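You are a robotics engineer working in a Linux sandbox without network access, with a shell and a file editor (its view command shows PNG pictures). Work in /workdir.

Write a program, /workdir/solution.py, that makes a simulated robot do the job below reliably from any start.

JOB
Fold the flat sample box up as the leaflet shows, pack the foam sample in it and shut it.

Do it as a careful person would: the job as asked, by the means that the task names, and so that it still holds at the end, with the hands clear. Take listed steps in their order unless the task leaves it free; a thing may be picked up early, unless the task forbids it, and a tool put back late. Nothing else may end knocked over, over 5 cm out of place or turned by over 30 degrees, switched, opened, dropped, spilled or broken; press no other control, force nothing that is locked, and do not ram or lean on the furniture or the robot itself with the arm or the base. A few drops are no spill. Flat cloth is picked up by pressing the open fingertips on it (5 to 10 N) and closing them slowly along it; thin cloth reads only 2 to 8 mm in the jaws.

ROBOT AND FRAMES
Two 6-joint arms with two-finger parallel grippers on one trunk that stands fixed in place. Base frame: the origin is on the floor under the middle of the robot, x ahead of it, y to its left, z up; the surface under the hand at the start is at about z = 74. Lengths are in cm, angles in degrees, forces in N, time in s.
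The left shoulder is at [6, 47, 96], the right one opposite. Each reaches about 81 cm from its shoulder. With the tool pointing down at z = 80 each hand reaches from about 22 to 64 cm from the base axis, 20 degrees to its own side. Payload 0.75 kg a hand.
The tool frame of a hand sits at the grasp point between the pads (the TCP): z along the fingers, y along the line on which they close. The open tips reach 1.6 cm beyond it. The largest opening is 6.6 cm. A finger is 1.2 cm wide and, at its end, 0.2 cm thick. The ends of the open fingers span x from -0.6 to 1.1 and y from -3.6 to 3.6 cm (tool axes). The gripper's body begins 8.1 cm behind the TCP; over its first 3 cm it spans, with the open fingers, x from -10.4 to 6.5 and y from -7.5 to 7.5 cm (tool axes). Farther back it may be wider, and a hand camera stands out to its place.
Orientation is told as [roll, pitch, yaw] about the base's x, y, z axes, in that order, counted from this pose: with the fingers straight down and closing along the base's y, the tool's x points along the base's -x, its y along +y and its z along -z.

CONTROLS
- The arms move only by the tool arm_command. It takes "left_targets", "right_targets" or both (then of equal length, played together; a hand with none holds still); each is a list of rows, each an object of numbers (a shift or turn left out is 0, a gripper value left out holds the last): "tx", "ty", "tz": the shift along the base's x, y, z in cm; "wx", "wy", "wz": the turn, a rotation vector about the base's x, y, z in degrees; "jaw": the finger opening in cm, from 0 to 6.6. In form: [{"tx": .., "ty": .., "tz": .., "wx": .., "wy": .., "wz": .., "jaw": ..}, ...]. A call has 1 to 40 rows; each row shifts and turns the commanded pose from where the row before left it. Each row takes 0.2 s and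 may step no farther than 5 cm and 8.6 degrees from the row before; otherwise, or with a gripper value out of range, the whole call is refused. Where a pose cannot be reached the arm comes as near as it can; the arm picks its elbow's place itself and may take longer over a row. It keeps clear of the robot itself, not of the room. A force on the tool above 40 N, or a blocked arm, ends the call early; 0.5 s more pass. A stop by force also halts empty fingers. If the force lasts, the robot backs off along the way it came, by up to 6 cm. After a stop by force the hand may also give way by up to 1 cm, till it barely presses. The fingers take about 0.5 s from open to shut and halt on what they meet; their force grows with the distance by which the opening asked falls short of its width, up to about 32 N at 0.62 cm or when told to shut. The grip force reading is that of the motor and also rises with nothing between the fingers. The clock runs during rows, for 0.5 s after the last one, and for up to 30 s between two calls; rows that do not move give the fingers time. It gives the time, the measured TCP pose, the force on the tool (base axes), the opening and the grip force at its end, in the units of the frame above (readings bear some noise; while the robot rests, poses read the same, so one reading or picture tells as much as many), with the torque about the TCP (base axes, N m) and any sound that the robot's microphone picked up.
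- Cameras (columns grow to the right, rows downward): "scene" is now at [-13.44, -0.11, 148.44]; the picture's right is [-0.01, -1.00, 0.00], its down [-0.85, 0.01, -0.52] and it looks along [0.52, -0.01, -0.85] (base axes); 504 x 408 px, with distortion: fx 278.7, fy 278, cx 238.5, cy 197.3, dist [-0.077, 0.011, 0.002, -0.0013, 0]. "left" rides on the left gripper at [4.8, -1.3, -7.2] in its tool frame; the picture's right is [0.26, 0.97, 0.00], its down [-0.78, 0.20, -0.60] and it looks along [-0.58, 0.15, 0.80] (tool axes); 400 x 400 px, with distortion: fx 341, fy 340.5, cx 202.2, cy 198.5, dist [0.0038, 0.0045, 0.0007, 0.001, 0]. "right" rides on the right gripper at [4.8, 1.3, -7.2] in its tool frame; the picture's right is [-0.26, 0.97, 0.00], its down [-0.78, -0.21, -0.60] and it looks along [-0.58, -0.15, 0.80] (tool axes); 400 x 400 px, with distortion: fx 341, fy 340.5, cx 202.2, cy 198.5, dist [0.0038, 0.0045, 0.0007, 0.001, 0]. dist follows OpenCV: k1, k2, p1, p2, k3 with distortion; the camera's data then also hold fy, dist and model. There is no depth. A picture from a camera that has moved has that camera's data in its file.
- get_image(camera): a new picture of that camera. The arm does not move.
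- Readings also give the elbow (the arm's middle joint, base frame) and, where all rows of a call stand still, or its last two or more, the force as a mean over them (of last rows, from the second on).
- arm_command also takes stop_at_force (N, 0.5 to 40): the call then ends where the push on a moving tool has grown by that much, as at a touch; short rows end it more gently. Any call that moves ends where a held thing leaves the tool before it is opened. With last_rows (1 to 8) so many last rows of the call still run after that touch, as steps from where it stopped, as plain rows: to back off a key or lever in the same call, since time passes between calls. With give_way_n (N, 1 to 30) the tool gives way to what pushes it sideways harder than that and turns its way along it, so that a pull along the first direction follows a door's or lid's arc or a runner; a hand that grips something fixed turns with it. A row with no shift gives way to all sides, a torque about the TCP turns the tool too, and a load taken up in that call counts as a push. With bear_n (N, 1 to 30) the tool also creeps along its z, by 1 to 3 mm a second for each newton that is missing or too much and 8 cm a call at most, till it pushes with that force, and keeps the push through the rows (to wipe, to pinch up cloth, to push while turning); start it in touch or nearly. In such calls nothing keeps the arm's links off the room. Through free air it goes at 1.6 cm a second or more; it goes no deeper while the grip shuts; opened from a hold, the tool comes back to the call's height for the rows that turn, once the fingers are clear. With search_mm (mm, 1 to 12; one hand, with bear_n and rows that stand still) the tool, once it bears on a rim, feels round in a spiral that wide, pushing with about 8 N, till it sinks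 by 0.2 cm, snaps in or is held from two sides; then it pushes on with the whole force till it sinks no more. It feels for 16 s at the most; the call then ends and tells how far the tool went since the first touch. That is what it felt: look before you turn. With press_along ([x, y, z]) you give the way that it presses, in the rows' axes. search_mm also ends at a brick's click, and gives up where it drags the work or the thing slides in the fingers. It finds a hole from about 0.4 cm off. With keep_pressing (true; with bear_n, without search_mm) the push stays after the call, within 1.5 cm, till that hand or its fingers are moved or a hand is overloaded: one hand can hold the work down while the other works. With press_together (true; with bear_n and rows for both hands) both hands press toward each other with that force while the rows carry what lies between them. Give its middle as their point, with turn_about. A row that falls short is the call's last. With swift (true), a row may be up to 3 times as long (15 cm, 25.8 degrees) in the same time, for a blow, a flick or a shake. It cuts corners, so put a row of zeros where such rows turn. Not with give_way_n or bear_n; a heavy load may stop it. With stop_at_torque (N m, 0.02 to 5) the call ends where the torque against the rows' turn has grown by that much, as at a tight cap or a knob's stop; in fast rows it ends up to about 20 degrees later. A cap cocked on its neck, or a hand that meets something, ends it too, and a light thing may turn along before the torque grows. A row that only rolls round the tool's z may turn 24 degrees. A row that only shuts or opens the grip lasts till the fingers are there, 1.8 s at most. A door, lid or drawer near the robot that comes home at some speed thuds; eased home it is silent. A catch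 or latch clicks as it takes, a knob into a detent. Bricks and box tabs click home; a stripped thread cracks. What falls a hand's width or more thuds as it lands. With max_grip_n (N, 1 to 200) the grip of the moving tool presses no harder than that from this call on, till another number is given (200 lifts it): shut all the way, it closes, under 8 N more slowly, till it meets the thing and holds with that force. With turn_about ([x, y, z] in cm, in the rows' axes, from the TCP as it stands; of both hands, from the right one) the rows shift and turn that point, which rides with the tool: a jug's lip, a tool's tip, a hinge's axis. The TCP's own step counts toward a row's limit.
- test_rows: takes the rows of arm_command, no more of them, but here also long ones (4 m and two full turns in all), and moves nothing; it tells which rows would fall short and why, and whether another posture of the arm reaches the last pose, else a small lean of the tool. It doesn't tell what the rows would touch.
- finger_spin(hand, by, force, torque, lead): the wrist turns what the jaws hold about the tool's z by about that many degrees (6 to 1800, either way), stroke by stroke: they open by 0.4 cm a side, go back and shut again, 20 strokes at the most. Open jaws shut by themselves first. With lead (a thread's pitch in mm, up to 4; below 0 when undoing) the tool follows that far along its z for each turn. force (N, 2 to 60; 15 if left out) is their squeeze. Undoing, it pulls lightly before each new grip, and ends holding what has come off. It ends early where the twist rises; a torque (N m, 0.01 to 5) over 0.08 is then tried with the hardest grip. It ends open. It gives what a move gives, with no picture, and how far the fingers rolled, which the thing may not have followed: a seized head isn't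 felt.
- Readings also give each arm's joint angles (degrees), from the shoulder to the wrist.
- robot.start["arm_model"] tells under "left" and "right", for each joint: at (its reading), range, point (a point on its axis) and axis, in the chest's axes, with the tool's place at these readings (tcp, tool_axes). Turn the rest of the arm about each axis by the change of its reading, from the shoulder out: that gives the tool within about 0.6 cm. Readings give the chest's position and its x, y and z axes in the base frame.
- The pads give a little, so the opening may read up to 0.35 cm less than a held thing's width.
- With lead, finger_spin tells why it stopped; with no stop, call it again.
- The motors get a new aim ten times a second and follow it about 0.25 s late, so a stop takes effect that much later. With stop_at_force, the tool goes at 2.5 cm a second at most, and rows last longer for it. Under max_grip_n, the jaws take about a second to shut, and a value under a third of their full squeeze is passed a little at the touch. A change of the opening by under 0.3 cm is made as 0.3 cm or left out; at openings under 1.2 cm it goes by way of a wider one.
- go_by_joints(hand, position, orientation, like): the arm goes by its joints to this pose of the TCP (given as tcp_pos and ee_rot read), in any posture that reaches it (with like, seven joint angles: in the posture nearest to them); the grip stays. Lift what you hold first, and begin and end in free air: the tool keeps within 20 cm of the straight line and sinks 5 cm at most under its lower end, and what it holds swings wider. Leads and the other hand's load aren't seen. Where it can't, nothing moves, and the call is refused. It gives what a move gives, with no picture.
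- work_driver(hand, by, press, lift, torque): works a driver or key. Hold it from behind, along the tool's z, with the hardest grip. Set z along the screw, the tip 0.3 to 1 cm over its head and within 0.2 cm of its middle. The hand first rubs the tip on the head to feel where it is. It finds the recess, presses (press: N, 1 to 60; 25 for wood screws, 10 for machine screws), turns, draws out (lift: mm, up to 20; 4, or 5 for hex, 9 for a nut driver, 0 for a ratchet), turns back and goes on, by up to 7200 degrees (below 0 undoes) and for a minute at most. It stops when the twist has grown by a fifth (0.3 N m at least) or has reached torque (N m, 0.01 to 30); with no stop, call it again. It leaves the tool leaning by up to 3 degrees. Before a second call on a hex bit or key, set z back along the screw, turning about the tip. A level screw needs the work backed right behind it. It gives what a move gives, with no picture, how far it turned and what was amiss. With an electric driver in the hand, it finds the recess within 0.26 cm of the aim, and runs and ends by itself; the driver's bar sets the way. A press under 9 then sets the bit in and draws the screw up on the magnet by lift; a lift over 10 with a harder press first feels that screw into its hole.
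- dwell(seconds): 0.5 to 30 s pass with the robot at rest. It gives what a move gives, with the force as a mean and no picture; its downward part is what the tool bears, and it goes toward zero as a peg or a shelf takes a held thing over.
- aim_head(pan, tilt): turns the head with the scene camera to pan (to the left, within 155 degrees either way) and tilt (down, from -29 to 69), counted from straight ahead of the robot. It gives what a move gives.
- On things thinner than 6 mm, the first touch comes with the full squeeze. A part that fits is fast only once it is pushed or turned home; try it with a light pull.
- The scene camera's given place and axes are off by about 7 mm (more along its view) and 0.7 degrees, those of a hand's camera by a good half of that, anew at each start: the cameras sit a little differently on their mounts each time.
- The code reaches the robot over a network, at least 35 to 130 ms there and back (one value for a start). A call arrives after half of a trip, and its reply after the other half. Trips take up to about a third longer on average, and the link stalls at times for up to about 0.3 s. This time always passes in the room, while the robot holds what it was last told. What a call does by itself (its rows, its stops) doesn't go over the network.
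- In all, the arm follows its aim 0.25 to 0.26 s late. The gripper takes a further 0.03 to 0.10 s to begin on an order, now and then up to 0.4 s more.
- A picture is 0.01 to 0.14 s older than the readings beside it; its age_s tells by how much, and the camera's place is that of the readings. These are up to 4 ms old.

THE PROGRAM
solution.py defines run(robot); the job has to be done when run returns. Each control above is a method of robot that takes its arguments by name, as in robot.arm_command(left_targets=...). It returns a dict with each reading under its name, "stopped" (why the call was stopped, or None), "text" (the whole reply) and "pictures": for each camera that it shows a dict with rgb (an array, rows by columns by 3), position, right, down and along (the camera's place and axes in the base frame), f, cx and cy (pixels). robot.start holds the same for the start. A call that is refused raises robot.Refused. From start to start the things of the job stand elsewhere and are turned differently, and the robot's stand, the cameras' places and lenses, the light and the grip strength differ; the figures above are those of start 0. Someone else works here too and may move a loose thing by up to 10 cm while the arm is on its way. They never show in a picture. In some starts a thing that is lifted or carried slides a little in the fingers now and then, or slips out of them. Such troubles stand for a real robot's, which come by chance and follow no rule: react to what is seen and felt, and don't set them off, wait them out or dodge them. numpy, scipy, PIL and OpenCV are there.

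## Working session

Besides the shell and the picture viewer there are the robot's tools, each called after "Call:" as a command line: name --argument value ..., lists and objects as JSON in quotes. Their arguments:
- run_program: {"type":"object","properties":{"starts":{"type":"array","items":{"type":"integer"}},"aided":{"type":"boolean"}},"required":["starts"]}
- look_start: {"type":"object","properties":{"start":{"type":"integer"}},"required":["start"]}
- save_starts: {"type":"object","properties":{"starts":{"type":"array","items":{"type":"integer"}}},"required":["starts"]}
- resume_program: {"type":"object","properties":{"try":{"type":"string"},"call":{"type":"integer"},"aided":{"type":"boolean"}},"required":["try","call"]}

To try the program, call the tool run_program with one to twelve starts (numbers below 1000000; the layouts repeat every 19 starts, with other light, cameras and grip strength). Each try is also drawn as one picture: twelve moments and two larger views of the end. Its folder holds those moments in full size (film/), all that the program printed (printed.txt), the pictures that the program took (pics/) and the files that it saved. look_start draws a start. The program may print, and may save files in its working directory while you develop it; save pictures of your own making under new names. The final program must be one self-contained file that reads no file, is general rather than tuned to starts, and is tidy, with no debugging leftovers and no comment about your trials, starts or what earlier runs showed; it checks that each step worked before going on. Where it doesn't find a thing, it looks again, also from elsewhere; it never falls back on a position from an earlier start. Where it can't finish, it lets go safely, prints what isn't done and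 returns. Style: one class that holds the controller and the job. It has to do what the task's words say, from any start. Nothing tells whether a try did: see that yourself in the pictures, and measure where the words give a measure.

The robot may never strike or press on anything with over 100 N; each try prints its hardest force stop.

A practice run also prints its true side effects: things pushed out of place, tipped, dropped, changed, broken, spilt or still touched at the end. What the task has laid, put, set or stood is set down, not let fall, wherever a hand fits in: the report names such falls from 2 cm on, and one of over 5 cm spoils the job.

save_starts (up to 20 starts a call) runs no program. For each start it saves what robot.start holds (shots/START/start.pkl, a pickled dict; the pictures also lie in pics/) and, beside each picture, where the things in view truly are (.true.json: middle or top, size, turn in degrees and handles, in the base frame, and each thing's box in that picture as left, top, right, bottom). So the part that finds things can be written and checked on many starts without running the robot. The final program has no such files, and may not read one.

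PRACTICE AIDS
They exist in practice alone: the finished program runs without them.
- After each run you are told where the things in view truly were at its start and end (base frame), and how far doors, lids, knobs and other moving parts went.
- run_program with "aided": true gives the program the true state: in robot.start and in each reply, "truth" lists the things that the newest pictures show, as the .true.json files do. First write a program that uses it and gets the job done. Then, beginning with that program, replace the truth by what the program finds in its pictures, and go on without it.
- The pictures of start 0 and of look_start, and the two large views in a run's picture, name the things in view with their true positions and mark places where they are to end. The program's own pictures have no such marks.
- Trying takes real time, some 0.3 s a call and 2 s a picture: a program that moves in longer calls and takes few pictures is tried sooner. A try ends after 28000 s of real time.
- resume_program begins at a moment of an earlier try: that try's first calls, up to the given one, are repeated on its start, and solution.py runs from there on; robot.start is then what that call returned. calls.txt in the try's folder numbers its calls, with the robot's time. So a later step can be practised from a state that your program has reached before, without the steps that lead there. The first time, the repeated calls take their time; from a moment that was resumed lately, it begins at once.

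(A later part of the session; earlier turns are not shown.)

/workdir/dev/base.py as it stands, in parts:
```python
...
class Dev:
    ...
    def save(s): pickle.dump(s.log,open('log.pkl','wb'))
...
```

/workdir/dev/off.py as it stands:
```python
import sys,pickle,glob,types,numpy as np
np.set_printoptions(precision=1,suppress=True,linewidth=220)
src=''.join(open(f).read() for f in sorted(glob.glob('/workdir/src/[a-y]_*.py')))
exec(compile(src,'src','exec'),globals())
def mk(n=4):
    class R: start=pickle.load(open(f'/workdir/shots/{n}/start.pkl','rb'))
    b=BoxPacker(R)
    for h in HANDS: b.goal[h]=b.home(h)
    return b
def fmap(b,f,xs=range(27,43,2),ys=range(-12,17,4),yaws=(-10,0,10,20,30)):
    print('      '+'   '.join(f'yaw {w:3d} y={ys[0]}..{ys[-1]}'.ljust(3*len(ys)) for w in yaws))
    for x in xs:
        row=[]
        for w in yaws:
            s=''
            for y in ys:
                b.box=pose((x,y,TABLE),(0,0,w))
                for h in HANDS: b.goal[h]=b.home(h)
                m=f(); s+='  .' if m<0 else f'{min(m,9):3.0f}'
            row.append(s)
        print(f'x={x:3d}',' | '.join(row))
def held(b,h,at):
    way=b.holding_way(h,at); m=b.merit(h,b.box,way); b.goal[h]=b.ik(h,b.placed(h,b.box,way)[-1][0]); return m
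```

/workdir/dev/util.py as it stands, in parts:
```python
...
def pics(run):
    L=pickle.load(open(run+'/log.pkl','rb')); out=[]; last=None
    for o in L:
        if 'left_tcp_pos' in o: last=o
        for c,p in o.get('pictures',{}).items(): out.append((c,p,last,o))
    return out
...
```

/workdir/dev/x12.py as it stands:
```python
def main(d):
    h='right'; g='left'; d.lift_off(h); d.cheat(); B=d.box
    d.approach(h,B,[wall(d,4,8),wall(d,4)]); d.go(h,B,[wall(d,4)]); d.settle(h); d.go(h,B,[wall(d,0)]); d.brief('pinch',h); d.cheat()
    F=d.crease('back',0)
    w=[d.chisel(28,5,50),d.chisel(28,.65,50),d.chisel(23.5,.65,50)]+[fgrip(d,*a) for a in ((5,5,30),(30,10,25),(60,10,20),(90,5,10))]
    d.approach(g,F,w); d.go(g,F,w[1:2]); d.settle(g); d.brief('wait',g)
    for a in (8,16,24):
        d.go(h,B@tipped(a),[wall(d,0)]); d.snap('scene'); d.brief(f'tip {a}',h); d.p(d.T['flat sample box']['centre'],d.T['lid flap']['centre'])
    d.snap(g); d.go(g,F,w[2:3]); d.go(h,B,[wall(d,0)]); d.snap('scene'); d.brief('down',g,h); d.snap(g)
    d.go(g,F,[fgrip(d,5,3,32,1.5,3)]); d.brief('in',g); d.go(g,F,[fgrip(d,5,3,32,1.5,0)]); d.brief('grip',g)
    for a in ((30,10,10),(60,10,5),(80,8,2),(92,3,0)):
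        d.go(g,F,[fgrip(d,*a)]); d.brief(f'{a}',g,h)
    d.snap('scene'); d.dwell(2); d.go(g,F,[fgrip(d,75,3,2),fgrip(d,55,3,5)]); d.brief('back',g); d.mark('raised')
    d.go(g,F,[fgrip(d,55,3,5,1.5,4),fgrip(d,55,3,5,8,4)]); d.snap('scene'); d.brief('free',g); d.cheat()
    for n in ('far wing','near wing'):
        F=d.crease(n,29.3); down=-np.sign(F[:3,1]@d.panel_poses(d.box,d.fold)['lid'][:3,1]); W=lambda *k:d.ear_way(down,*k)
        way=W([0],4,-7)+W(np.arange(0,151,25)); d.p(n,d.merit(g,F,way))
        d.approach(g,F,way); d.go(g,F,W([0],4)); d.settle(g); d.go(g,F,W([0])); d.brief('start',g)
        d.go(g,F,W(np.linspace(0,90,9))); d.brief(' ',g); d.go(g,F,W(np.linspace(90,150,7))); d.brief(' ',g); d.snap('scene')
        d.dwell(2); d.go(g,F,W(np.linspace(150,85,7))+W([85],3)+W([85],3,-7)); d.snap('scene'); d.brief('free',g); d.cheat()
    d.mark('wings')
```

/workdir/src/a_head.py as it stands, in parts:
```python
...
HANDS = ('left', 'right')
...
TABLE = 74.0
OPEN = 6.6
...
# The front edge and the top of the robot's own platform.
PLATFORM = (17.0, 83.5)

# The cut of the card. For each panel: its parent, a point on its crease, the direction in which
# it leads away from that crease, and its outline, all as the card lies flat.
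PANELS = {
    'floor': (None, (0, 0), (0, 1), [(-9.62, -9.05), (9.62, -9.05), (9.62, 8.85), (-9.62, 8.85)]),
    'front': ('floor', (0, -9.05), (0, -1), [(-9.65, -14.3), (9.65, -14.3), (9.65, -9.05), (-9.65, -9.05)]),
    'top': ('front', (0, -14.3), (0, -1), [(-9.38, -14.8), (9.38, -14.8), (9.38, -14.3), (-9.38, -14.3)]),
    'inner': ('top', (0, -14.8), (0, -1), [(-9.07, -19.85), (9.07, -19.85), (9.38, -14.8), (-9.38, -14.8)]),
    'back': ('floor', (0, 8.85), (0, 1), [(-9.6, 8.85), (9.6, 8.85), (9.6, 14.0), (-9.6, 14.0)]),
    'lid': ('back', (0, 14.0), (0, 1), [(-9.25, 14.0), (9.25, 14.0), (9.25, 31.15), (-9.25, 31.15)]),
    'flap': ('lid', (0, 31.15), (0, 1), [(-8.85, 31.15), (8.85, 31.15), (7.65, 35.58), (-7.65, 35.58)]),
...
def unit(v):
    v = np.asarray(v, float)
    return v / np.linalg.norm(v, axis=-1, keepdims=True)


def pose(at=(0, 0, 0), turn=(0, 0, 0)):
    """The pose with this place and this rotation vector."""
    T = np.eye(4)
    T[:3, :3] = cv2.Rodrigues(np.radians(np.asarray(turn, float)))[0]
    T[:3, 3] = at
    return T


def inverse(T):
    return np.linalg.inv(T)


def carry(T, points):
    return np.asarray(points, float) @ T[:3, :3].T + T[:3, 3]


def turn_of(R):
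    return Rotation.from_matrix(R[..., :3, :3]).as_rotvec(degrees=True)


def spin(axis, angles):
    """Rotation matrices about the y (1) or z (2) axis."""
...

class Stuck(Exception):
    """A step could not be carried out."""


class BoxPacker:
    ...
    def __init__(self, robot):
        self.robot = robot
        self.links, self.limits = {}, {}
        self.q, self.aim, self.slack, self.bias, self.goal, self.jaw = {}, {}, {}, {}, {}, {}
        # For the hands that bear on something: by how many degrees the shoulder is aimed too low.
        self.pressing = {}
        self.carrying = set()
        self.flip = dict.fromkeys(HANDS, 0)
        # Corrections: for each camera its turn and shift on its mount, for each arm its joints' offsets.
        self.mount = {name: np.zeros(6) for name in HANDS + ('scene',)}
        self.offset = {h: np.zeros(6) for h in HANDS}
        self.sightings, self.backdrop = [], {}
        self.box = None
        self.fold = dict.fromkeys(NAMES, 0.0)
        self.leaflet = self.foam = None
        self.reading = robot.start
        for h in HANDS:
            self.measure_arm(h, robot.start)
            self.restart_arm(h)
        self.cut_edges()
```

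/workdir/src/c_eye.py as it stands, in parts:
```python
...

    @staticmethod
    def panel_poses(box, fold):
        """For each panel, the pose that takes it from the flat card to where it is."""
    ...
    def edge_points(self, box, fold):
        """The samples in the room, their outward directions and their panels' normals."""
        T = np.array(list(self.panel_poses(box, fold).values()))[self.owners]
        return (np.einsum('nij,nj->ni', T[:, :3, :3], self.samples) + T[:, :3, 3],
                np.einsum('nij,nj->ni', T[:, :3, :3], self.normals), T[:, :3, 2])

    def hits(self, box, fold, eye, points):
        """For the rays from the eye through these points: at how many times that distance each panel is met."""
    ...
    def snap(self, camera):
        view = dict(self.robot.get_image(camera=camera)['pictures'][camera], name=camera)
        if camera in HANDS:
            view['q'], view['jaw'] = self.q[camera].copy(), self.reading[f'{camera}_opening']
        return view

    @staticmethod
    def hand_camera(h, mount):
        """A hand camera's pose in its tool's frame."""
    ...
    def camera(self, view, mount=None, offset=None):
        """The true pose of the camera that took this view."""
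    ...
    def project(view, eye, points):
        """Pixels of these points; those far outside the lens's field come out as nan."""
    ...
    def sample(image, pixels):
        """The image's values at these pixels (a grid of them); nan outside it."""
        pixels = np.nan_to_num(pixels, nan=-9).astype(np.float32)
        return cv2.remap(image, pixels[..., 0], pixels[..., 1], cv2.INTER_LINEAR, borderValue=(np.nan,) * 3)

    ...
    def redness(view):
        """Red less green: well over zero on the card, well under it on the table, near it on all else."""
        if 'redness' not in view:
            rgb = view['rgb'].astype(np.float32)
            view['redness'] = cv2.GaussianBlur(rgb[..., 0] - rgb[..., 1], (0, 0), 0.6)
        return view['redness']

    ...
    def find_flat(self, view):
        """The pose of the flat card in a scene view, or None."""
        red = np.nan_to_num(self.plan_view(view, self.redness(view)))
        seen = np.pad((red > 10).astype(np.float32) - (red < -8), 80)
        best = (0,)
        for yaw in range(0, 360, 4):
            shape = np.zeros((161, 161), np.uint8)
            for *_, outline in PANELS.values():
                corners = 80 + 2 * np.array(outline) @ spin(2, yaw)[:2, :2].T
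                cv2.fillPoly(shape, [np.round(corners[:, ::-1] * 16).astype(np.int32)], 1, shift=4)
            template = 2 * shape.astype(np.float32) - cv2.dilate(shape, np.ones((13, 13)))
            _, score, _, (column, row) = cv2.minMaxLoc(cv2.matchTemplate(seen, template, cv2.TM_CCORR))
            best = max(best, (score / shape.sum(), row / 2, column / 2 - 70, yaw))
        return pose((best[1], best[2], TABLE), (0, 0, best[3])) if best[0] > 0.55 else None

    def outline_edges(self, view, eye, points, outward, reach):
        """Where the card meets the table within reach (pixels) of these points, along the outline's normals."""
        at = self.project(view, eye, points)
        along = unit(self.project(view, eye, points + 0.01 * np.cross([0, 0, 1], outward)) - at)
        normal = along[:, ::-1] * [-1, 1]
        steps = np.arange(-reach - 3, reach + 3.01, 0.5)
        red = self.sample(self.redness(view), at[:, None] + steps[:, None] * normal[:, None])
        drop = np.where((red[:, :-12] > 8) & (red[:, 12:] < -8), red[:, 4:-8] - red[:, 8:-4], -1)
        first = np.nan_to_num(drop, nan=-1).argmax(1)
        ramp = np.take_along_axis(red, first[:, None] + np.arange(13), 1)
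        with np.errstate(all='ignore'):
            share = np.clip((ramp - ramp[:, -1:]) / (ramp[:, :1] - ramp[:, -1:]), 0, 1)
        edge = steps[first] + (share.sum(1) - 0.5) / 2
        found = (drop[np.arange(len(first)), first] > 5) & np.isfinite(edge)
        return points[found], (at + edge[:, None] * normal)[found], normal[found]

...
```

View /tmp/a.png

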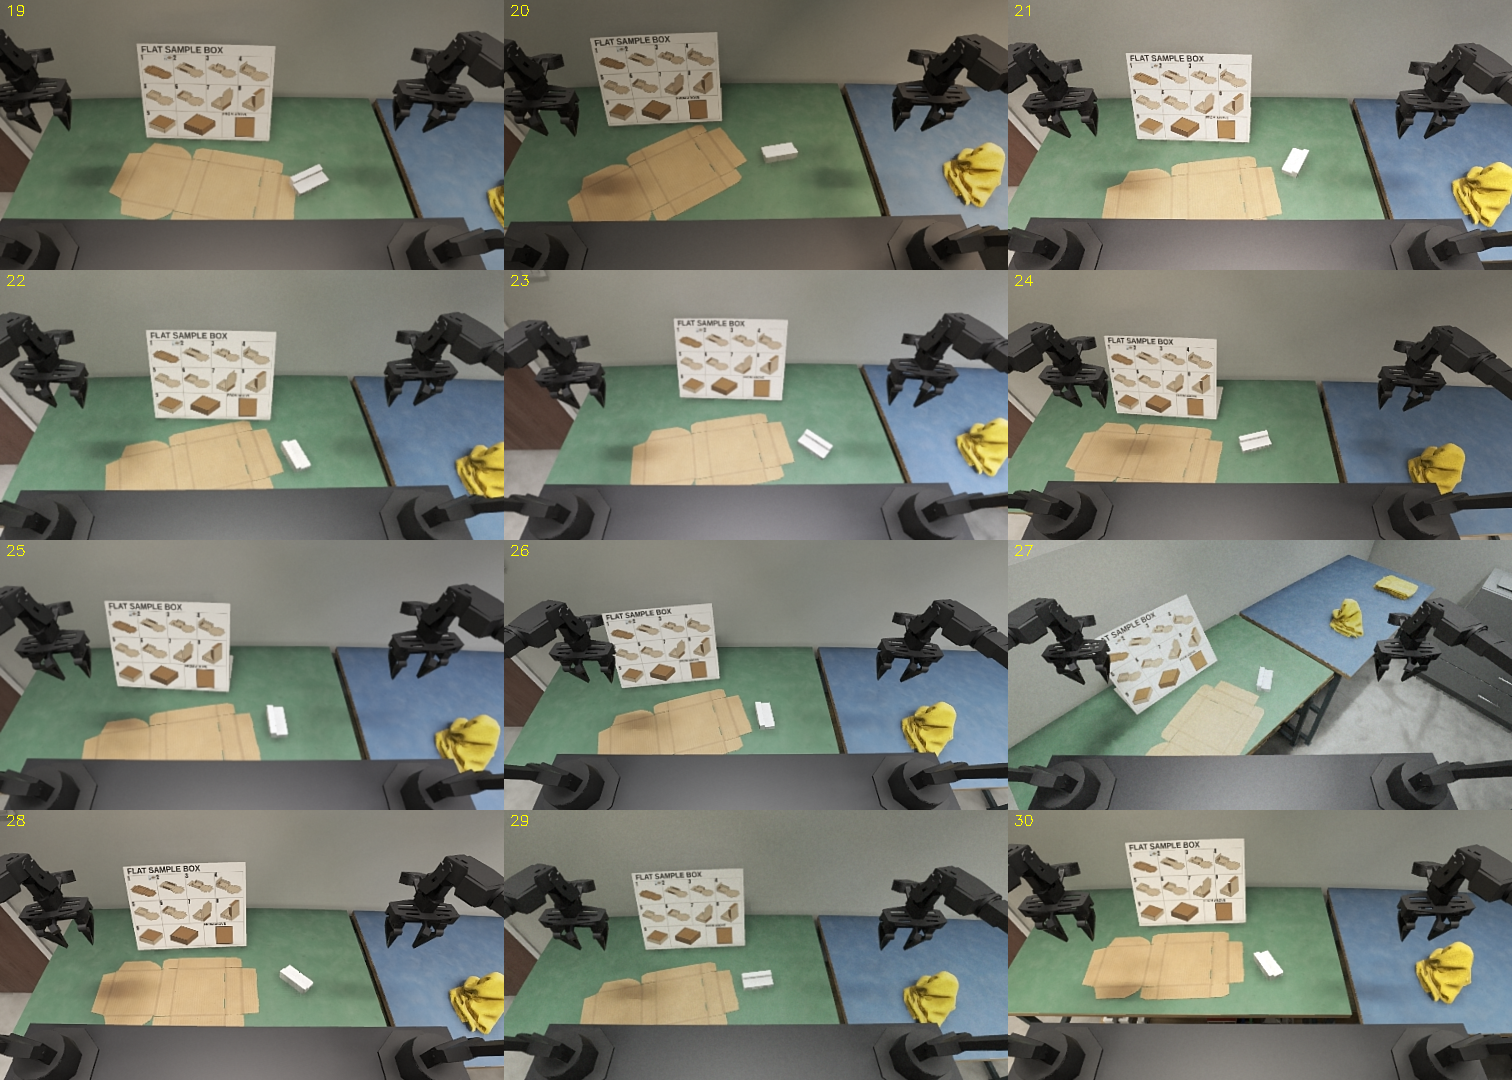

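Call:
save_starts --starts '[100,101,102,103,104,105,106,107,108,109,110,111,112,113,114,115,116,117,118,119]'

```text
shots/100: start.pkl, pics/000_scene.true.json, pics/000_right.true.json, pics/000_left.true.json
shots/101: start.pkl, pics/000_scene.true.json, pics/000_right.true.json, pics/000_left.true.json
shots/102: start.pkl, pics/000_scene.true.json, pics/000_right.true.json, pics/000_left.true.json
shots/103: start.pkl, pics/000_scene.true.json, pics/000_right.true.json, pics/000_left.true.json
shots/104: start.pkl, pics/000_scene.true.json, pics/000_right.true.json, pics/000_left.true.json
shots/105: start.pkl, pics/000_scene.true.json, pics/000_right.true.json, pics/000_left.true.json
shots/106: start.pkl, pics/000_scene.true.json, pics/000_right.true.json, pics/000_left.true.json
shots/107: start.pkl, pics/000_scene.true.json, pics/000_right.true.json, pics/000_left.true.json
shots/108: start.pkl, pics/000_scene.true.json, pics/000_right.true.json, pics/000_left.true.json
shots/109: start.pkl, pics/000_scene.true.json, pics/000_right.true.json, pics/000_left.true.json
shots/110: start.pkl, pics/000_scene.true.json, pics/000_right.true.json, pics/000_left.true.json
shots/111: start.pkl, pics/000_scene.true.json, pics/000_right.true.json, pics/000_left.true.json
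shots/112: start.pkl, pics/000_scene.true.json, pics/000_right.true.json, pics/000_left.true.json
shots/113: start.pkl, pics/000_scene.true.json, pics/000_right.true.json, pics/000_left.true.json
shots/114: start.pkl, pics/000_scene.true.json, pics/000_right.true.json, pics/000_left.true.json
shots/115: start.pkl, pics/000_scene.true.json, pics/000_right.true.json, pics/000_left.true.json
shots/116: start.pkl, pics/000_scene.true.json, pics/000_right.true.json, pics/000_left.true.json
shots/117: start.pkl, pics/000_scene.true.json, pics/000_right.true.json, pics/000_left.true.json
shots/118: start.pkl, pics/000_scene.true.json, pics/000_right.true.json, pics/000_left.true.json
shots/119: start.pkl, pics/000_scene.true.json, pics/000_right.true.json, pics/000_left.true.json
```

Call:
save_starts --starts '[120,121,122,123,124,125,126,127,128,129,130,131,132,133,134,135,136,137,138,139]'

```text
shots/120: start.pkl, pics/000_scene.true.json, pics/000_right.true.json, pics/000_left.true.json
shots/121: start.pkl, pics/000_scene.true.json, pics/000_right.true.json, pics/000_left.true.json
shots/122: start.pkl, pics/000_scene.true.json, pics/000_right.true.json, pics/000_left.true.json
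shots/123: start.pkl, pics/000_scene.true.json, pics/000_right.true.json, pics/000_left.true.json
shots/124: start.pkl, pics/000_scene.true.json, pics/000_right.true.json, pics/000_left.true.json
shots/125: start.pkl, pics/000_scene.true.json, pics/000_right.true.json, pics/000_left.true.json
shots/126: start.pkl, pics/000_scene.true.json, pics/000_right.true.json, pics/000_left.true.json
shots/127: start.pkl, pics/000_scene.true.json, pics/000_right.true.json, pics/000_left.true.json
shots/128: start.pkl, pics/000_scene.true.json, pics/000_right.true.json, pics/000_left.true.json
shots/129: start.pkl, pics/000_scene.true.json, pics/000_right.true.json, pics/000_left.true.json
shots/130: start.pkl, pics/000_scene.true.json, pics/000_right.true.json, pics/000_left.true.json
shots/131: start.pkl, pics/000_scene.true.json, pics/000_right.true.json, pics/000_left.true.json
shots/132: start.pkl, pics/000_scene.true.json, pics/000_right.true.json, pics/000_left.true.json
shots/133: start.pkl, pics/000_scene.true.json, pics/000_right.true.json, pics/000_left.true.json
shots/134: start.pkl, pics/000_scene.true.json, pics/000_right.true.json, pics/000_left.true.json
shots/135: start.pkl, pics/000_scene.true.json, pics/000_right.true.json, pics/000_left.true.json
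shots/136: start.pkl, pics/000_scene.true.json, pics/000_right.true.json, pics/000_left.true.json
shots/137: start.pkl, pics/000_scene.true.json, pics/000_right.true.json, pics/000_left.true.json
shots/138: start.pkl, pics/000_scene.true.json, pics/000_right.true.json, pics/000_left.true.json
shots/139: start.pkl, pics/000_scene.true.json, pics/000_right.true.json, pics/000_left.true.json
```

```bash
cd /workdir; cat > dev/pics.py <<'E'
exec(open('/workdir/dev/off.py').read())
import json,os
from PIL import Image
def allviews(cams=('scene',)):
    out=[]
    for n in list(range(19))+list(range(100,140)):
        b=mk(n)
        for c in cams:
            v=dict(b.robot.start['pictures'][c],name=c)
            if c in HANDS: v['q']=b.q[c].copy(); v['jaw']=OPEN
            T={}
            for cc in ('scene','left','right'):
                T.update({t['name'].replace('flat sample box ',''):t for t in json.load(open(f'/workdir/shots/{n}/pics/000_{cc}.true.json'))['things']})
            out.append((n,b,v,T))
    return out
def homeviews():
    out=[]
    for f in sorted(glob.glob('/workdir/runs/060*/log.pkl')):
        l=pickle.load(open(f,'rb'))[0]; n=int(f[-10:-8]); b=mk(n%19)
        T={t['name'].replace('flat sample box ',''):t for cc in ('scene','left','right') for t in json.load(open(f'/workdir/shots/{n%19}/pics/000_{cc}.true.json'))['things']}
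        out.append((n,b,l['view'],T))
    return out
def tbox(T): t=T['flat sample box']; return pose((*t['centre'][:2],TABLE),(0,0,t['yaw']))
def show(ims,n=4,f='/tmp/a.png'):
    H=max(i.shape[0] for i in ims); W=max(i.shape[1] for i in ims)
    ims=[np.pad(i if i.ndim==3 else np.dstack([i]*3),((0,H-i.shape[0]),(0,W-i.shape[1]),(0,0))) for i in ims]
    ims+= [ims[0]*0]*(-len(ims)%n)
    Image.fromarray(np.vstack([np.hstack(ims[i:i+n]) for i in range(0,len(ims),n)]).astype(np.uint8)).save(f)
E
cat > /tmp/c.py <<'E'
exec(open('/workdir/dev/pics.py').read())
np.set_printoptions(precision=2)
R=[]
for n,b,v,T in homeviews()+allviews():
    B=tbox(T); eye=b.camera(v); im=v['rgb'].astype(np.float32)
    g=lambda P:np.nanmedian(b.sample(im,b.project(v,eye,np.array(P,float)[None]))[0],0)
    card=g(carry(B,[(x,y,0) for x in (2,5,8,12) for y in (-12,-5,0,5)]))
    tab=g(carry(B,[(x,y,0) for x,y in ((16.5,0),(16.5,5),(16.5,-5),(16.5,10),(16.5,20),(12,-22),(16,-18),(15,33))]))
    plat=g([(x,y,83.5) for x in (2,6,10) for y in (-20,-10,0,10,20)])
    foam=g([np.add(T['foam sample']['centre'],(x,y,0)) for x in(-1,0,1) for y in (-1,0,1)]) if 'foam sample' in T else np.ones(3)*np.nan
    ch=lambda c:np.log([c[0]/c[1],c[1]/c[2]])
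    R.append(np.r_[n,card,tab,plat,foam,ch(card),ch(tab),ch(plat),ch(foam)])
R=np.array(R)
for i,k in enumerate(['card','tab','plat','foam']):
    print(k,'rgb',np.nanpercentile(R[:,1+3*i:4+3*i],[0,10,50,90,100],axis=0).T.round().tolist())
    c=R[:,13+2*i:15+2*i]; print('  chroma',np.nanpercentile(c,[0,10,50,90,100],axis=0).T.round(2).tolist())
    c=c-R[:,17:19]; print('  balanced',np.nanpercentile(c,[0,10,50,90,100],axis=0).T.round(2).tolist())
for r in R[np.argsort(R[:,13])[:5]]: print(r[:13].round().tolist())
E
python3 /tmp/c.py 2>&1 | grep -v -i warn
```

```text
card rgb [[152.0, 169.0, 197.0, 223.0, 253.0], [125.0, 143.0, 172.0, 198.0, 225.0], [85.0, 105.0, 132.0, 160.0, 194.0]]
  chroma [[0.03, 0.09, 0.13, 0.19, 0.22], [0.15, 0.21, 0.27, 0.36, 0.41]]
  balanced [[0.02, 0.09, 0.13, 0.16, 0.18], [0.14, 0.23, 0.28, 0.32, 0.35]]
tab rgb [[73.0, 83.0, 105.0, 139.0, 184.0], [94.0, 108.0, 135.0, 165.0, 179.0], [70.0, 88.0, 107.0, 130.0, 154.0]]
  chroma [[-0.34, -0.3, -0.23, -0.14, 0.08], [0.11, 0.15, 0.21, 0.28, 0.33]]
  balanced [[-0.3, -0.28, -0.26, -0.18, 0.06], [0.16, 0.18, 0.21, 0.24, 0.26]]
plat rgb [[81.0, 97.0, 115.0, 143.0, 180.0], [82.0, 96.0, 116.0, 138.0, 172.0], [80.0, 93.0, 115.0, 140.0, 172.0]]
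  chroma [[-0.06, -0.04, 0.01, 0.07, 0.12], [-0.12, -0.06, -0.01, 0.06, 0.11]]
  balanced [[0.0, 0.0, 0.0, 0.0, 0.0], [0.0, 0.0, 0.0, 0.0, 0.0]]
foam rgb [[175.0, 204.0, 227.0, 255.0, 255.0], [172.0, 203.0, 225.0, 254.0, 255.0], [161.0, 198.0, 223.0, 250.0, 255.0]]
  chroma [[-0.07, -0.02, 0.0, 0.02, 0.05], [-0.03, -0.01, 0.01, 0.04, 0.07]]
  balanced [[-0.08, -0.05, -0.0, 0.03, 0.05], [-0.07, -0.03, 0.01, 0.06, 0.1]]
[16.0, 231.0, 225.0, 194.0, 129.0, 176.0, 154.0, 154.0, 164.0, 172.0, 250.0, 255.0, 255.0]
[27.0, 207.0, 201.0, 173.0, 139.0, 169.0, 145.0, 142.0, 146.0, 147.0, 220.0, 228.0, 230.0]
[113.0, 238.0, 224.0, 184.0, 155.0, 174.0, 138.0, 180.0, 172.0, 163.0, 253.0, 253.0, 251.0]
[13.0, 192.0, 180.0, 143.0, 97.0, 136.0, 113.0, 113.0, 119.0, 123.0, 218.0, 225.0, 230.0]
[102.0, 187.0, 171.0, 146.0, 101.0, 133.0, 119.0, 124.0, 129.0, 140.0, 206.0, 211.0, 215.0]
```

```bash
cd /workdir; cat > /tmp/f.py <<'E'
exec(open('/workdir/dev/pics.py').read())
ims=[]
for n,b,v,T in allviews(('right',)):
    if 'foam sample' not in T: continue
    c=b.project(v,b.camera(v),np.array([T['foam sample']['centre']]))[0]
    if np.isnan(c).any() or c.min()<40 or c[0]>360 or c[1]>250: continue
    c=c.astype(int); im=np.pad(v['rgb'],((100,100),(100,100),(0,0)))[c[1]+20:c[1]+180,c[0]+20:c[0]+180]
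    im=cv2.resize(im,None,fx=1.6,fy=1.6); cv2.putText(im,f"{n} {T['foam sample']['yaw']:.0f} {T['foam sample']['size']}",(5,15),0,.4,(255,0,0)); ims.append(im)
print(len(ims))
for f in sorted(glob.glob('/workdir/runs/02[45]*/pics/*right.png'))[:3]: ims.insert(0,cv2.resize(np.array(Image.open(f).convert('RGB')),(256,256)))
show(ims[:15],5)
print({tuple(T['foam sample']['size']) for n,b,v,T in allviews() if 'foam sample' in T})
E
python3 /tmp/f.py
```

```text
46
{(11.0, 5.6, 3.4)}
```

View /tmp/a.png

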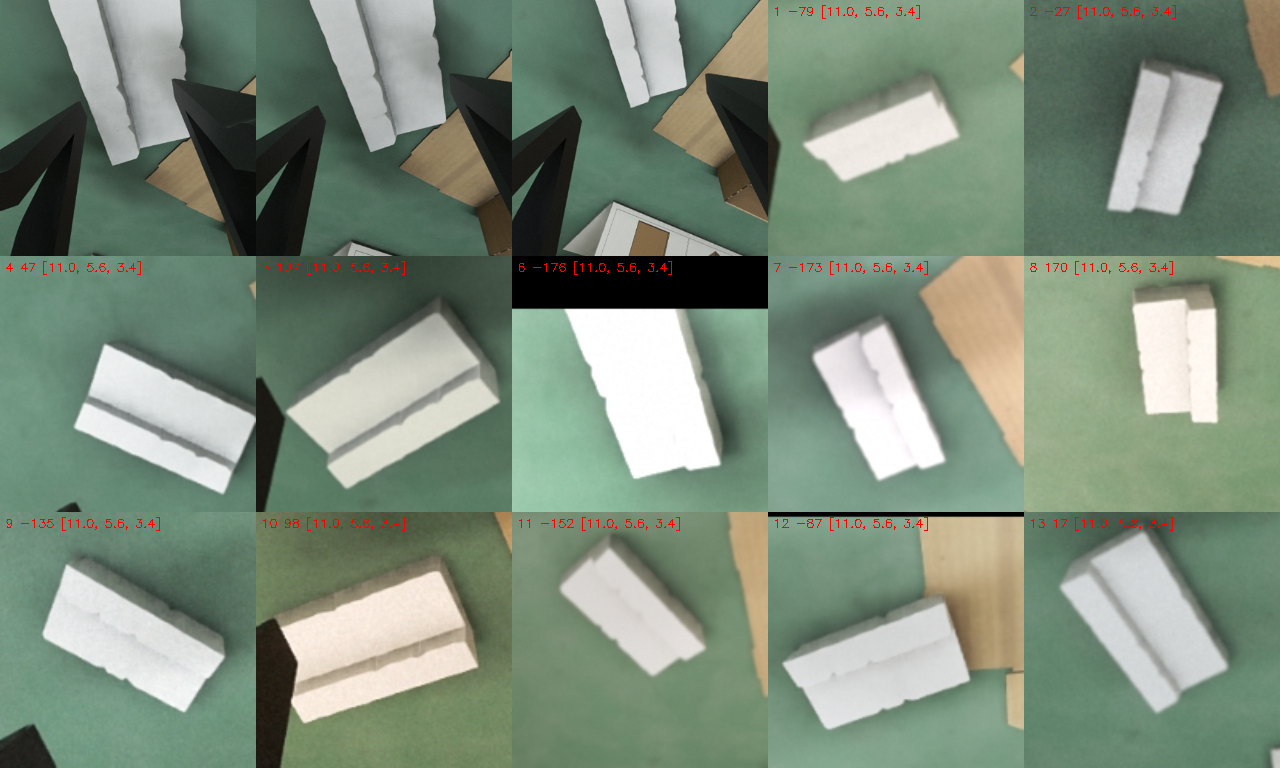

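```bash
cd /workdir; python3 - <<'E'
import re
s=open('src/c_eye.py').read()
a=s.index("    @staticmethod\n    def redness(view):"); b=s.index("    def outline_edges(")
new='''    def develop(self, view):
        """Takes the camera's colour cast out of a view and adds the images that the searches work on."""
        rgb = cv2.GaussianBlur(view['rgb'].astype(np.float32), (0, 0), 0.6) + 1
        smooth = cv2.blur(rgb, (5, 5))[::2, ::2].reshape(-1, 3)
        hues = np.histogram2d(*np.log(smooth[:, ::2] / smooth[:, 1:2]).T, 121, [(-0.605, 0.605)] * 2)[0]
        hues = self.hues[view['name']] = self.hues.get(view['name'], 0) + cv2.GaussianBlur(hues, (0, 0), 2)
        expected = np.round(100 * np.log(COLOURS[:, ::2])).astype(int) + 60
        fit = sum(np.log(hues[i - 15:i + 16, j - 15:j + 16] + 3) for i, j in expected)
        red, blue = np.subtract(np.unravel_index(fit.argmax(), fit.shape), 15) / 100
        rgb *= np.exp([-red, 0, -blue])
        card, table, grey = np.clip((rgb + 6) / (rgb[..., 1:2] + 6) @ inverse(COLOURS), 0, 1).transpose(2, 0, 1)
        view['kind'] = np.float32(card - table)
        view['grey'] = np.float32(grey)
        view['light'] = np.log(rgb[..., 1])
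        view['blue'] = rgb[..., 2]
        view['redness'] = rgb[..., 0] - rgb[..., 1]
        return view

    def plan_view(self, view, image, height=0.0):
        """The image laid on a level plane: rows are x from 0, columns y from -70, two to the cm."""
        return np.nan_to_num(self.sample(image, self.project(view, self.camera(view), PLAN + (0, 0, height))))

    @staticmethod
    def match(plan, areas, yaws):
        """Where a pattern of (weight, outline, border) lies best on a plan view: its score and its pose."""
        size = int(2 * max(np.linalg.norm(outline, axis=1).max() + border for _, outline, border in areas)) + 2
        plan, best = np.pad(np.float32(plan), size), (-np.inf,)
        for yaw in yaws:
            pattern = np.zeros((2 * size + 1,) * 2, np.float32)
            for weight, outline, border in areas:
                corners = [np.int32(16 * (size + 2 * np.array(outline) @ spin(2, yaw)[:2, :2].T))[:, ::-1]]
                cv2.fillPoly(pattern, corners, weight, shift=4)
                if border:
                    cv2.polylines(pattern, corners, True, weight, int(4 * border), shift=4)
            _, score, _, (column, row) = cv2.minMaxLoc(cv2.matchTemplate(plan, pattern, cv2.TM_CCORR))
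            best = max(best, (score / np.abs(pattern).sum(), *PLAN[row, column, :2], yaw))
        return best[0], level(best[1:])

    # ------------------------------------------------------------------ finding things

    def find_table(self, view):
        """The pose of the table's middle and that of the middle of the leaflet's foot."""
        kind, grey = self.plan_view(view, view['kind']), self.plan_view(view, view['grey'])
        eye = self.camera(view)[:3, 3]
        shown = PLAN[..., 0] > eye[0] + (PLATFORM[0] - eye[0]) * (eye[2] - TABLE) / (eye[2] - PLATFORM[1])
        top = (np.abs(kind) > 0.5) & (grey < 0.5)
        _, table = self.match(shown * (top - 0.15), [(1, rectangle(*TABLE_TOP), 0)], np.arange(-70, 71, 1.5))
        foot = [(1, rectangle(3, LEAFLET[0] + 6) - (1, 0), 0), (-1, rectangle(2, LEAFLET[0]) + (1, 0), 0)]
        bright = self.plan_view(view, view['light']) > np.median(view['light'])
        within = (np.abs(carry(inverse(table), PLAN)[..., :2]) < np.subtract(TABLE_TOP, 6) / 2).all(-1)
        score, leaflet = self.match(top - 1.0 * (bright & within & (grey > 0.5)), foot,
                                    turn_of(table)[2] + np.arange(-30, 31))
        return table, leaflet if score > 0.55 else None

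    def find_box(self, view):
        """The pose of the box, with its folds as they were last known, in a scene view; or None."""
        guess = level((35, 10, 0)) if self.box is None else self.box
        eye, outlines = self.camera(view)[:3, 3], []
        for name, T in self.panel_poses(guess, self.fold).items():
            ray = carry(T, np.c_[PANELS[name][3], np.zeros(len(PANELS[name][3]))]) - eye
            outlines.append(carry(inverse(guess), eye + ray * (TABLE - eye[2]) / ray[:, 2:])[:, :2])
        yaws = np.arange(0, 360, 3) if self.box is None else turn_of(guess)[2] + np.arange(-48, 49, 3)
        score, box = self.match(self.plan_view(view, view['kind']),
                                [(-1, o, 2.5) for o in outlines] + [(1, o, 0) for o in outlines], yaws)
        return box if score > 0.33 else None

    def find_foam(self, view):
        """The rough pose of the foam in a scene view, or None."""
        kind = self.plan_view(view, view['kind'], 2.5)
        blue = self.plan_view(view, view['blue'], 2.5)
        white = (np.abs(kind) < 0.5) & (blue > 1.35 * np.median(blue[kind < -0.6]))
        white &= self.on_table(PLAN) > 1
        outline = rectangle(*FOAM[:2])
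        plan = 2.0 * white - 1
        if self.leaflet is not None:
            ahead, aside, _ = carry(inverse(self.leaflet), PLAN).transpose(2, 0, 1)
            plan[(ahead > -2) & (np.abs(aside) < LEAFLET[0] / 2 + 2)] = 0
        score, foam = self.match(plan, [(-1, outline, 2), (1, outline, 0)], np.arange(0, 180, 6))
        return self.fit_foam(view, foam) if score > 0.55 else None

    def fit_foam(self, view, foam):
        """The foam's pose near this one: its upper faces are white and nothing beyond its outline is."""
        eye = self.camera(view)
        length, width, height, base, ridge = FOAM
        tops = [np.c_[rectangle(length, width), [base] * 4],
                np.c_[rectangle(length, ridge) + (0, (width - ridge) / 2), [height] * 4]]
        blocks = [np.r_[top, top * (1, 1, 0)] for top in tops]
        tops[0][:, 1] = np.minimum(tops[0][:, 1], width / 2 - 2 * ridge)
        around = self.project(view, eye, carry(foam, blocks[0] * (1.5, 2, 1.5)))
        if np.isnan(around).any():
            return None
        corner, step = around.min(0), np.ptp(around, axis=0).max() / 150
        blue = self.sample(view['blue'], corner + step * np.dstack(np.meshgrid(*[np.arange(150)] * 2)))
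        white = np.clip((blue / np.nanpercentile(blue, 95) - 0.66) / 0.2, 0, 1)
        covered = np.isnan(blue) | (blue < 0.25 * np.nanpercentile(blue, 95))
        white, dark = np.where(covered, 0.3, [white, 1 - white])

        def mask(T, solids):
            image = np.zeros((150, 150), np.uint8)
            for solid in solids:
                pixels = np.nan_to_num(self.project(view, eye, carry(T, solid)) - corner) / step
                cv2.fillConvexPoly(image, cv2.convexHull(np.int32(16 * pixels)), 255, cv2.LINE_AA, 4)
            return image / 255

        def score(x):
            T = foam @ pose((*x[:2], 0), (0, 0, x[2]))
            return -(dark * mask(T, tops) + white * (1 - mask(T, blocks))).sum() / mask(T, blocks).sum()

        best, x = max((climb(score, (0, 0, yaw), (0.8, 0.8, 6), 5) for yaw in (0, 180)), key=lambda fit: fit[0])
        return foam @ pose((*x[:2], 0), (0, 0, x[2])) if best > -0.3 else None

    def on_table(self, points):
        """How far these points lie within the table's edges."""
        return (np.divide(TABLE_TOP, 2) - np.abs(carry(inverse(self.table), points)[..., :2])).min(-1)

    # ------------------------------------------------------------------ following the folds

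    def evidence(self, view, eye, box, fold, spread, chosen):
        """For the chosen samples of the panels' outlines, how well the view bears them out: 1, -1, or 0 if unseen."""
        points, outward, normals = (a[chosen] for a in self.edge_points(box, fold))
        ray = points - eye[:3, 3]
        across = unit(np.cross(ray, np.cross(normals, outward)))
        across *= spread * np.sign((across * outward).sum(1, keepdims=True) + 1e-9)
        probes = np.r_[points - across, points + across]
        met = self.hits(box, fold, eye[:3, 3], probes).reshape(2, len(points), -1)
        first, depth = met.argmin(2), met.min(2)
        shown = np.isfinite(depth[0]) & (np.abs(depth[0] - 1) * np.linalg.norm(ray, axis=1) < 0.5 + 3 * spread)
        pixels = self.project(view, eye, probes).reshape(2, -1, 2)
        kind, light = self.sample(view['kind'], pixels), self.sample(view['light'], pixels)
        faces = np.array([T[:3, 2] for T in self.panel_poses(box, fold).values()])[first]
        upward = -faces[..., 2] * np.sign((faces * ray).sum(-1))
        contrast = upward[0] - upward[1]
        inner = np.clip(np.sign(contrast) * (light[0] - light[1]) / 0.15, -0.5, 2) - 0.5
        inner = 0.5 * np.clip(np.abs(contrast) * 2.5 - 0.5, 0, 1) * inner * np.clip(kind.min(0), 0, 1)
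        worth = np.where(np.isinf(depth[1]), np.minimum(kind[0], -kind[1]), inner + np.minimum(kind.min(0), 0))
        return np.nan_to_num(worth) * shown

    def track(self, views, free, spreads=(0.9, 0.35)):
        """Fits the box's pose and the free folds (name: range) to these views; returns how well they fit."""
        eyes = [self.camera(view) for view in views]
        everything = np.arange(0, len(self.samples), 2)

        def score(x, spread, chosen):
            fold = {**self.fold, **dict(zip(free, x[3:]))}
            return sum(self.evidence(view, eye, level(x[:3]), fold, spread, chosen).sum()
                       for view, eye in zip(views, eyes))

        x = np.array([*self.box[:2, 3], turn_of(self.box)[2], *(self.fold[name] for name in free)])
        for i, (name, (low, high)) in enumerate(free.items(), 3):
            tries = [np.r_[x[:i], a, x[i + 1:]] for a in np.arange(low, high + 1, 5)]
            x = max(tries, key=lambda x: score(x, spreads[0], everything))
        low, high = np.array([(-999, 999)] * 3 + list(free.values())).T
        for spread in spreads:
            steps = spread * np.array([0.7, 0.7, 2.5] + [6] * len(free))
            best, x = climb(lambda x: score(np.clip(x, low, high), spread, everything), x, steps, 2 + (spread < 0.5))
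            x = np.clip(x, low, high)
        self.box = level(x[:3])
        self.fold.update(zip(free, x[3:]))
        worth = self.evidence(views[0], eyes[0], self.box, self.fold, 0.6, everything)
        return (worth > 0.3).sum(), (worth < -0.3).sum()

    # ------------------------------------------------------------------ the flat card as a target

'''
s=s[:a]+new+s[b:]
s=s.replace("self.redness(view)","view['redness']")
s=s.replace("""        return view

    @staticmethod
    def hand_camera""","""        return self.develop(view)

    @staticmethod
    def hand_camera""")
open('src/c_eye.py','w').write(s)
s=open('src/a_head.py').read()
s=s.replace('''PLATFORM = (17.0, 83.5)
''','''PLATFORM = (17.0, 83.5)
# The table's depth and width, the leaflet's width and height, and the foam's length, width and
# height with the height of its base and the width of its ridge.
TABLE_TOP = (61, 122)
LEAFLET = (42, 27)
FOAM = (11.0, 5.6, 3.4, 2.0, 1.8)
# The colours of the card, the table and all grey things under white light.
COLOURS = np.array([(1.14, 1, 0.755), (0.77, 1, 0.81), (1, 1, 1)])
# The points of a plan view of the table.
PLAN = np.dstack(np.meshgrid(np.arange(0, 100, 0.5), np.arange(-70, 85, 0.5), [TABLE], indexing='ij'))
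''')
s=s.replace('''def inverse(T):''','''def level(place):
    """The pose on the table at (x, y, yaw)."""
    return pose((*place[:2], TABLE), (0, 0, place[2]))


def inverse(T):''')
s=s.replace('''class Stuck(''','''def rectangle(length, width):
    return np.array([(-1, -1), (1, -1), (1, 1), (-1, 1)]) * (length, width) / 2


def climb(score, x, steps, levels):
    """The best score near x and where it is, found along each axis in turn with ever shorter steps."""
    x = np.array(x, float)
    best = score(x)
    for moves in np.diag(steps) / 2.0 ** np.arange(levels)[:, None, None]:
        for _ in range(4):
            before = best
            for move in moves:
                for step in (move, -move):
                    start = best
                    while (value := score(x + step)) > best:
                        best, x = value, x + step
                    if best > start:
                        break
            if best == before:
                break
    return best, x


class Stuck(''')
s=s.replace("self.sightings, self.backdrop = [], {}","self.sightings, self.backdrop, self.hues = [], {}, {}")
s=s.replace("self.leaflet = self.foam = None","self.table = self.leaflet = self.foam = None")
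open('src/a_head.py','w').write(s)
E
cat > /tmp/t1.py <<'E'
exec(open('/workdir/dev/pics.py').read())
import time
ims=[]
def draw(im,v,eye,P,c):
    P=np.concatenate([np.linspace(a,b,20) for a,b in zip(P,np.roll(P,-1,0))])
    for p in b.project(v,eye,P):
        if np.isfinite(p).all(): cv2.circle(im,tuple(np.int32(p)),1,c,-1)
pl=lambda T:np.r_[T[:2,3],turn_of(T)[2]] if T is not None else np.full(3,np.nan)
for n,b,v,T in homeviews():
    t=time.time(); b.develop(v); b.box=b.find_box(v); b.table,b.leaflet=b.find_table(v); F=b.find_foam(v); t=time.time()-t
    L=T['leaflet for the sample box']; L=level((*L['centre'][:2],L['yaw']+90))@pose((-9.65,0,0)); f=T['foam sample']
    print(n,'box',pl(b.box)-pl(tbox(T)),'table',pl(b.table),'leaf',pl(b.leaflet)-pl(L),'foam',pl(F)-np.r_[f['centre'][:2],f['yaw']],round(t,1))
    im=v['rgb'].copy(); eye=b.camera(v)
    draw(im,v,eye,carry(b.table,np.c_[rectangle(*TABLE_TOP),[0]*4]),(255,0,0))
    if b.leaflet is not None: draw(im,v,eye,carry(b.leaflet,[(0,-21,0),(0,21,0)]),(255,0,255))
    ims.append(im[60:290])
show(ims,3)
E
python3 /tmp/t1.py
```

```text
19 box [ 1.1  2.  -0. ] table [48.   8.5 -4. ] leaf [ 0.8  1.9 -1. ] foam [   0.7    1.5 -180.2] 1.5Traceback (most recent call last):
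  File "/tmp/t1.py", line 11, in <module>
    L=T['leaflet for the sample box']; L=level((*L['centre'][:2],L['yaw']+90))@pose((-9.65,0,0)); f=T['foam sample']
      ~^^^^^^^^^^^^^^^^^^^^^^^^^^^^^^
KeyError: 'leaflet for the sample box'
```

View /tmp/a.png

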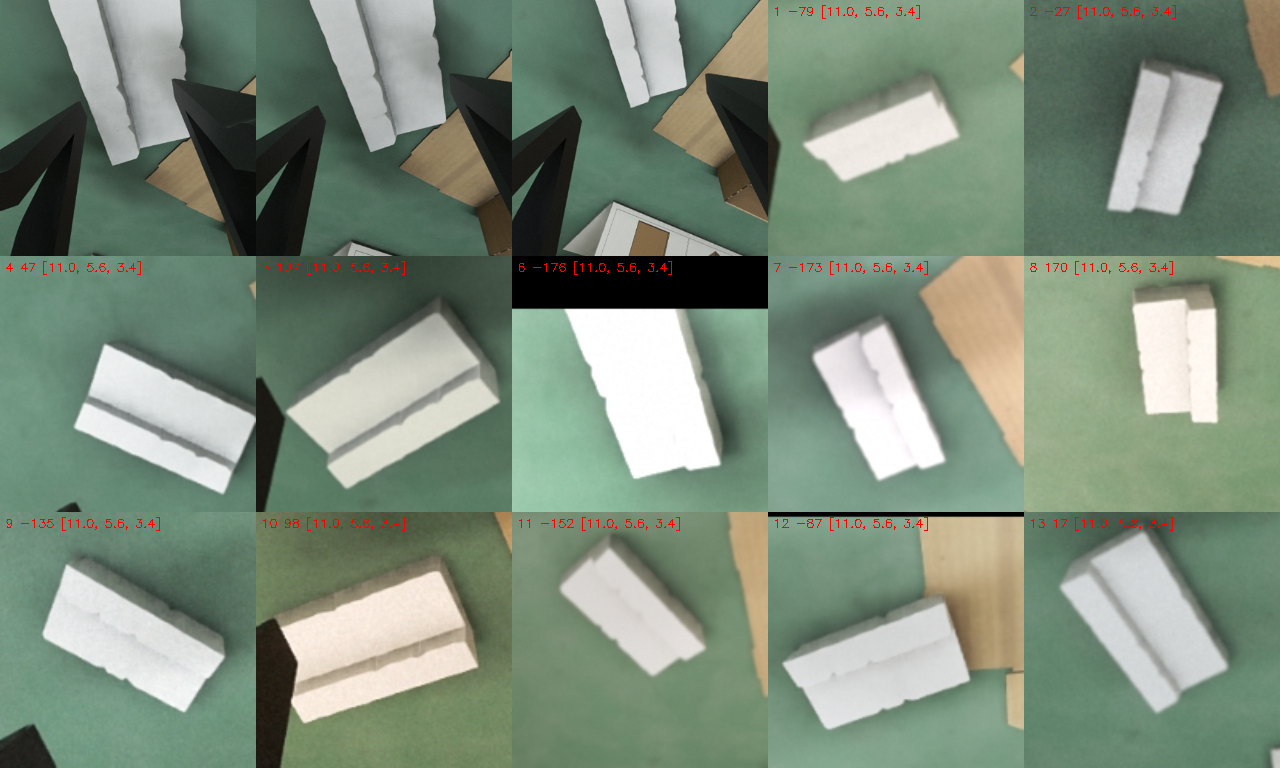

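```bash
cd /workdir; cat >> dev/pics.py <<'E'
LAY={}
for f in glob.glob('/workdir/shots/*/pics/*.true.json'):
    LAY.setdefault(int(f.split('/')[3])%19,{}).update({t['name']:t for t in json.load(open(f))['things']})
for f in glob.glob('/workdir/runs/060*/log.pkl'):
    LAY[int(f[-10:-8])%19].update(pickle.load(open(f,'rb'))[0]['T'])
def truths(n):
    T=LAY[n%19]; L=T.get('leaflet for the sample box'); f=T['foam sample']
    return tbox(T), L and level((*L['centre'][:2],L['yaw']+90))@pose((-9.65,0,0)), level((*f['centre'][:2],f['yaw']))
pl=lambda T:np.r_[T[:2,3],turn_of(T)[2]] if T is not None else np.full(3,np.nan)
def dpl(A,B):
    d=pl(A)-pl(B); d[2]=(d[2]+180)%360-180; return d
def draw(b,im,v,eye,P,c,k=1):
    P=np.concatenate([np.linspace(a,b,20) for a,b in zip(P,np.roll(P,-1,0))])
    for p in b.project(v,eye,P):
        if np.isfinite(p).all(): cv2.circle(im,tuple(np.int32(p)),k,c,-1)
E
cat > /tmp/t1.py <<'E'
exec(open('/workdir/dev/pics.py').read())
import time
ims=[]
for n,b,v,T in homeviews():
    t=time.time(); b.develop(v); b.box=b.find_box(v); b.table,b.leaflet=b.find_table(v); F=b.find_foam(v); t=time.time()-t
    B,L,f=truths(n)
    print(n,'box',dpl(b.box,B),'table',pl(b.table),'leaf',dpl(b.leaflet,L),'foam',dpl(F,f),round(t,1))
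    im=v['rgb'].copy(); eye=b.camera(v)
    draw(b,im,v,eye,carry(b.table,np.c_[rectangle(*TABLE_TOP),[0]*4]),(255,0,0))
    if b.leaflet is not None: draw(b,im,v,eye,carry(b.leaflet,[(0,-21,0),(0,21,0)]),(255,0,255))
    ims.append(im[60:290])
show(ims,3)
E
python3 /tmp/t1.py
```

```text
19 box [ 1.1  2.  -0. ] table [48.   8.5 -4. ] leaf [ 0.8  1.9 -1. ] foam [  0.7   1.5 179.8] 1.6
20 box [0.6 2.1 2. ] table [53. 18.  2.] leaf [0.3 2.8 1. ] foam [   0.8    2.  -179.4] 1.6
21 box [0.5 0.2 1. ] table [47.5 16.5  0.5] leaf [-0.1  0.3  0.5] foam [ -0.5   0.4 179.6] 1.3
22 box [0.4 1.1 1. ] table [43.5 14.   0.5] leaf [0.3 1.4 0.5] foam [   0.1    0.7 -179. ] 1.3
23 box [ 0.8 -0.6 -1. ] table [53.5  4.5  0.5] leaf [nan nan nan] foam [  0.9  -1.1 179.9] 1.6
24 box [1.5 2.1 0. ] table [47. 26. -4.] leaf [ 1.3  2.  -1. ] foam [  0.5   1.2 179.9] 1.5
25 box [ 0.2  0.  -1. ] table [45.5 21.5  3.5] leaf [ 0.  -0.1  0.5] foam [ -0.4  -0.5 179. ] 1.6
26 box [ 0.2 -1.   1. ] table [47.5 25.5  3.5] leaf [-0.5 -0.7  0.5] foam [  -0.2   -0.8 -179.5] 1.6
27 box [nan nan nan] table [43.5 24.5 42.5] leaf [-0.3  1.3 -0.5] foam [ -0.3   1.5 178.8] 1.7
28 box [ 1.1  0.5 -2. ] table [50.5 12.5 -1. ] leaf [ 1.6  0.7 -2. ] foam [  0.6  -0.3 178.9] 1.9
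29 box [0.4 0.2 0. ] table [50.  25.5  3.5] leaf [-0.2  0.2 -0.5] foam [  -0.    -0.2 -179. ] 1.8
30 box [2.6 0.7 1. ] table [58.  25.   3.5] leaf [nan nan nan] foam [  2.3  -0.1 179.8] 1.7
```

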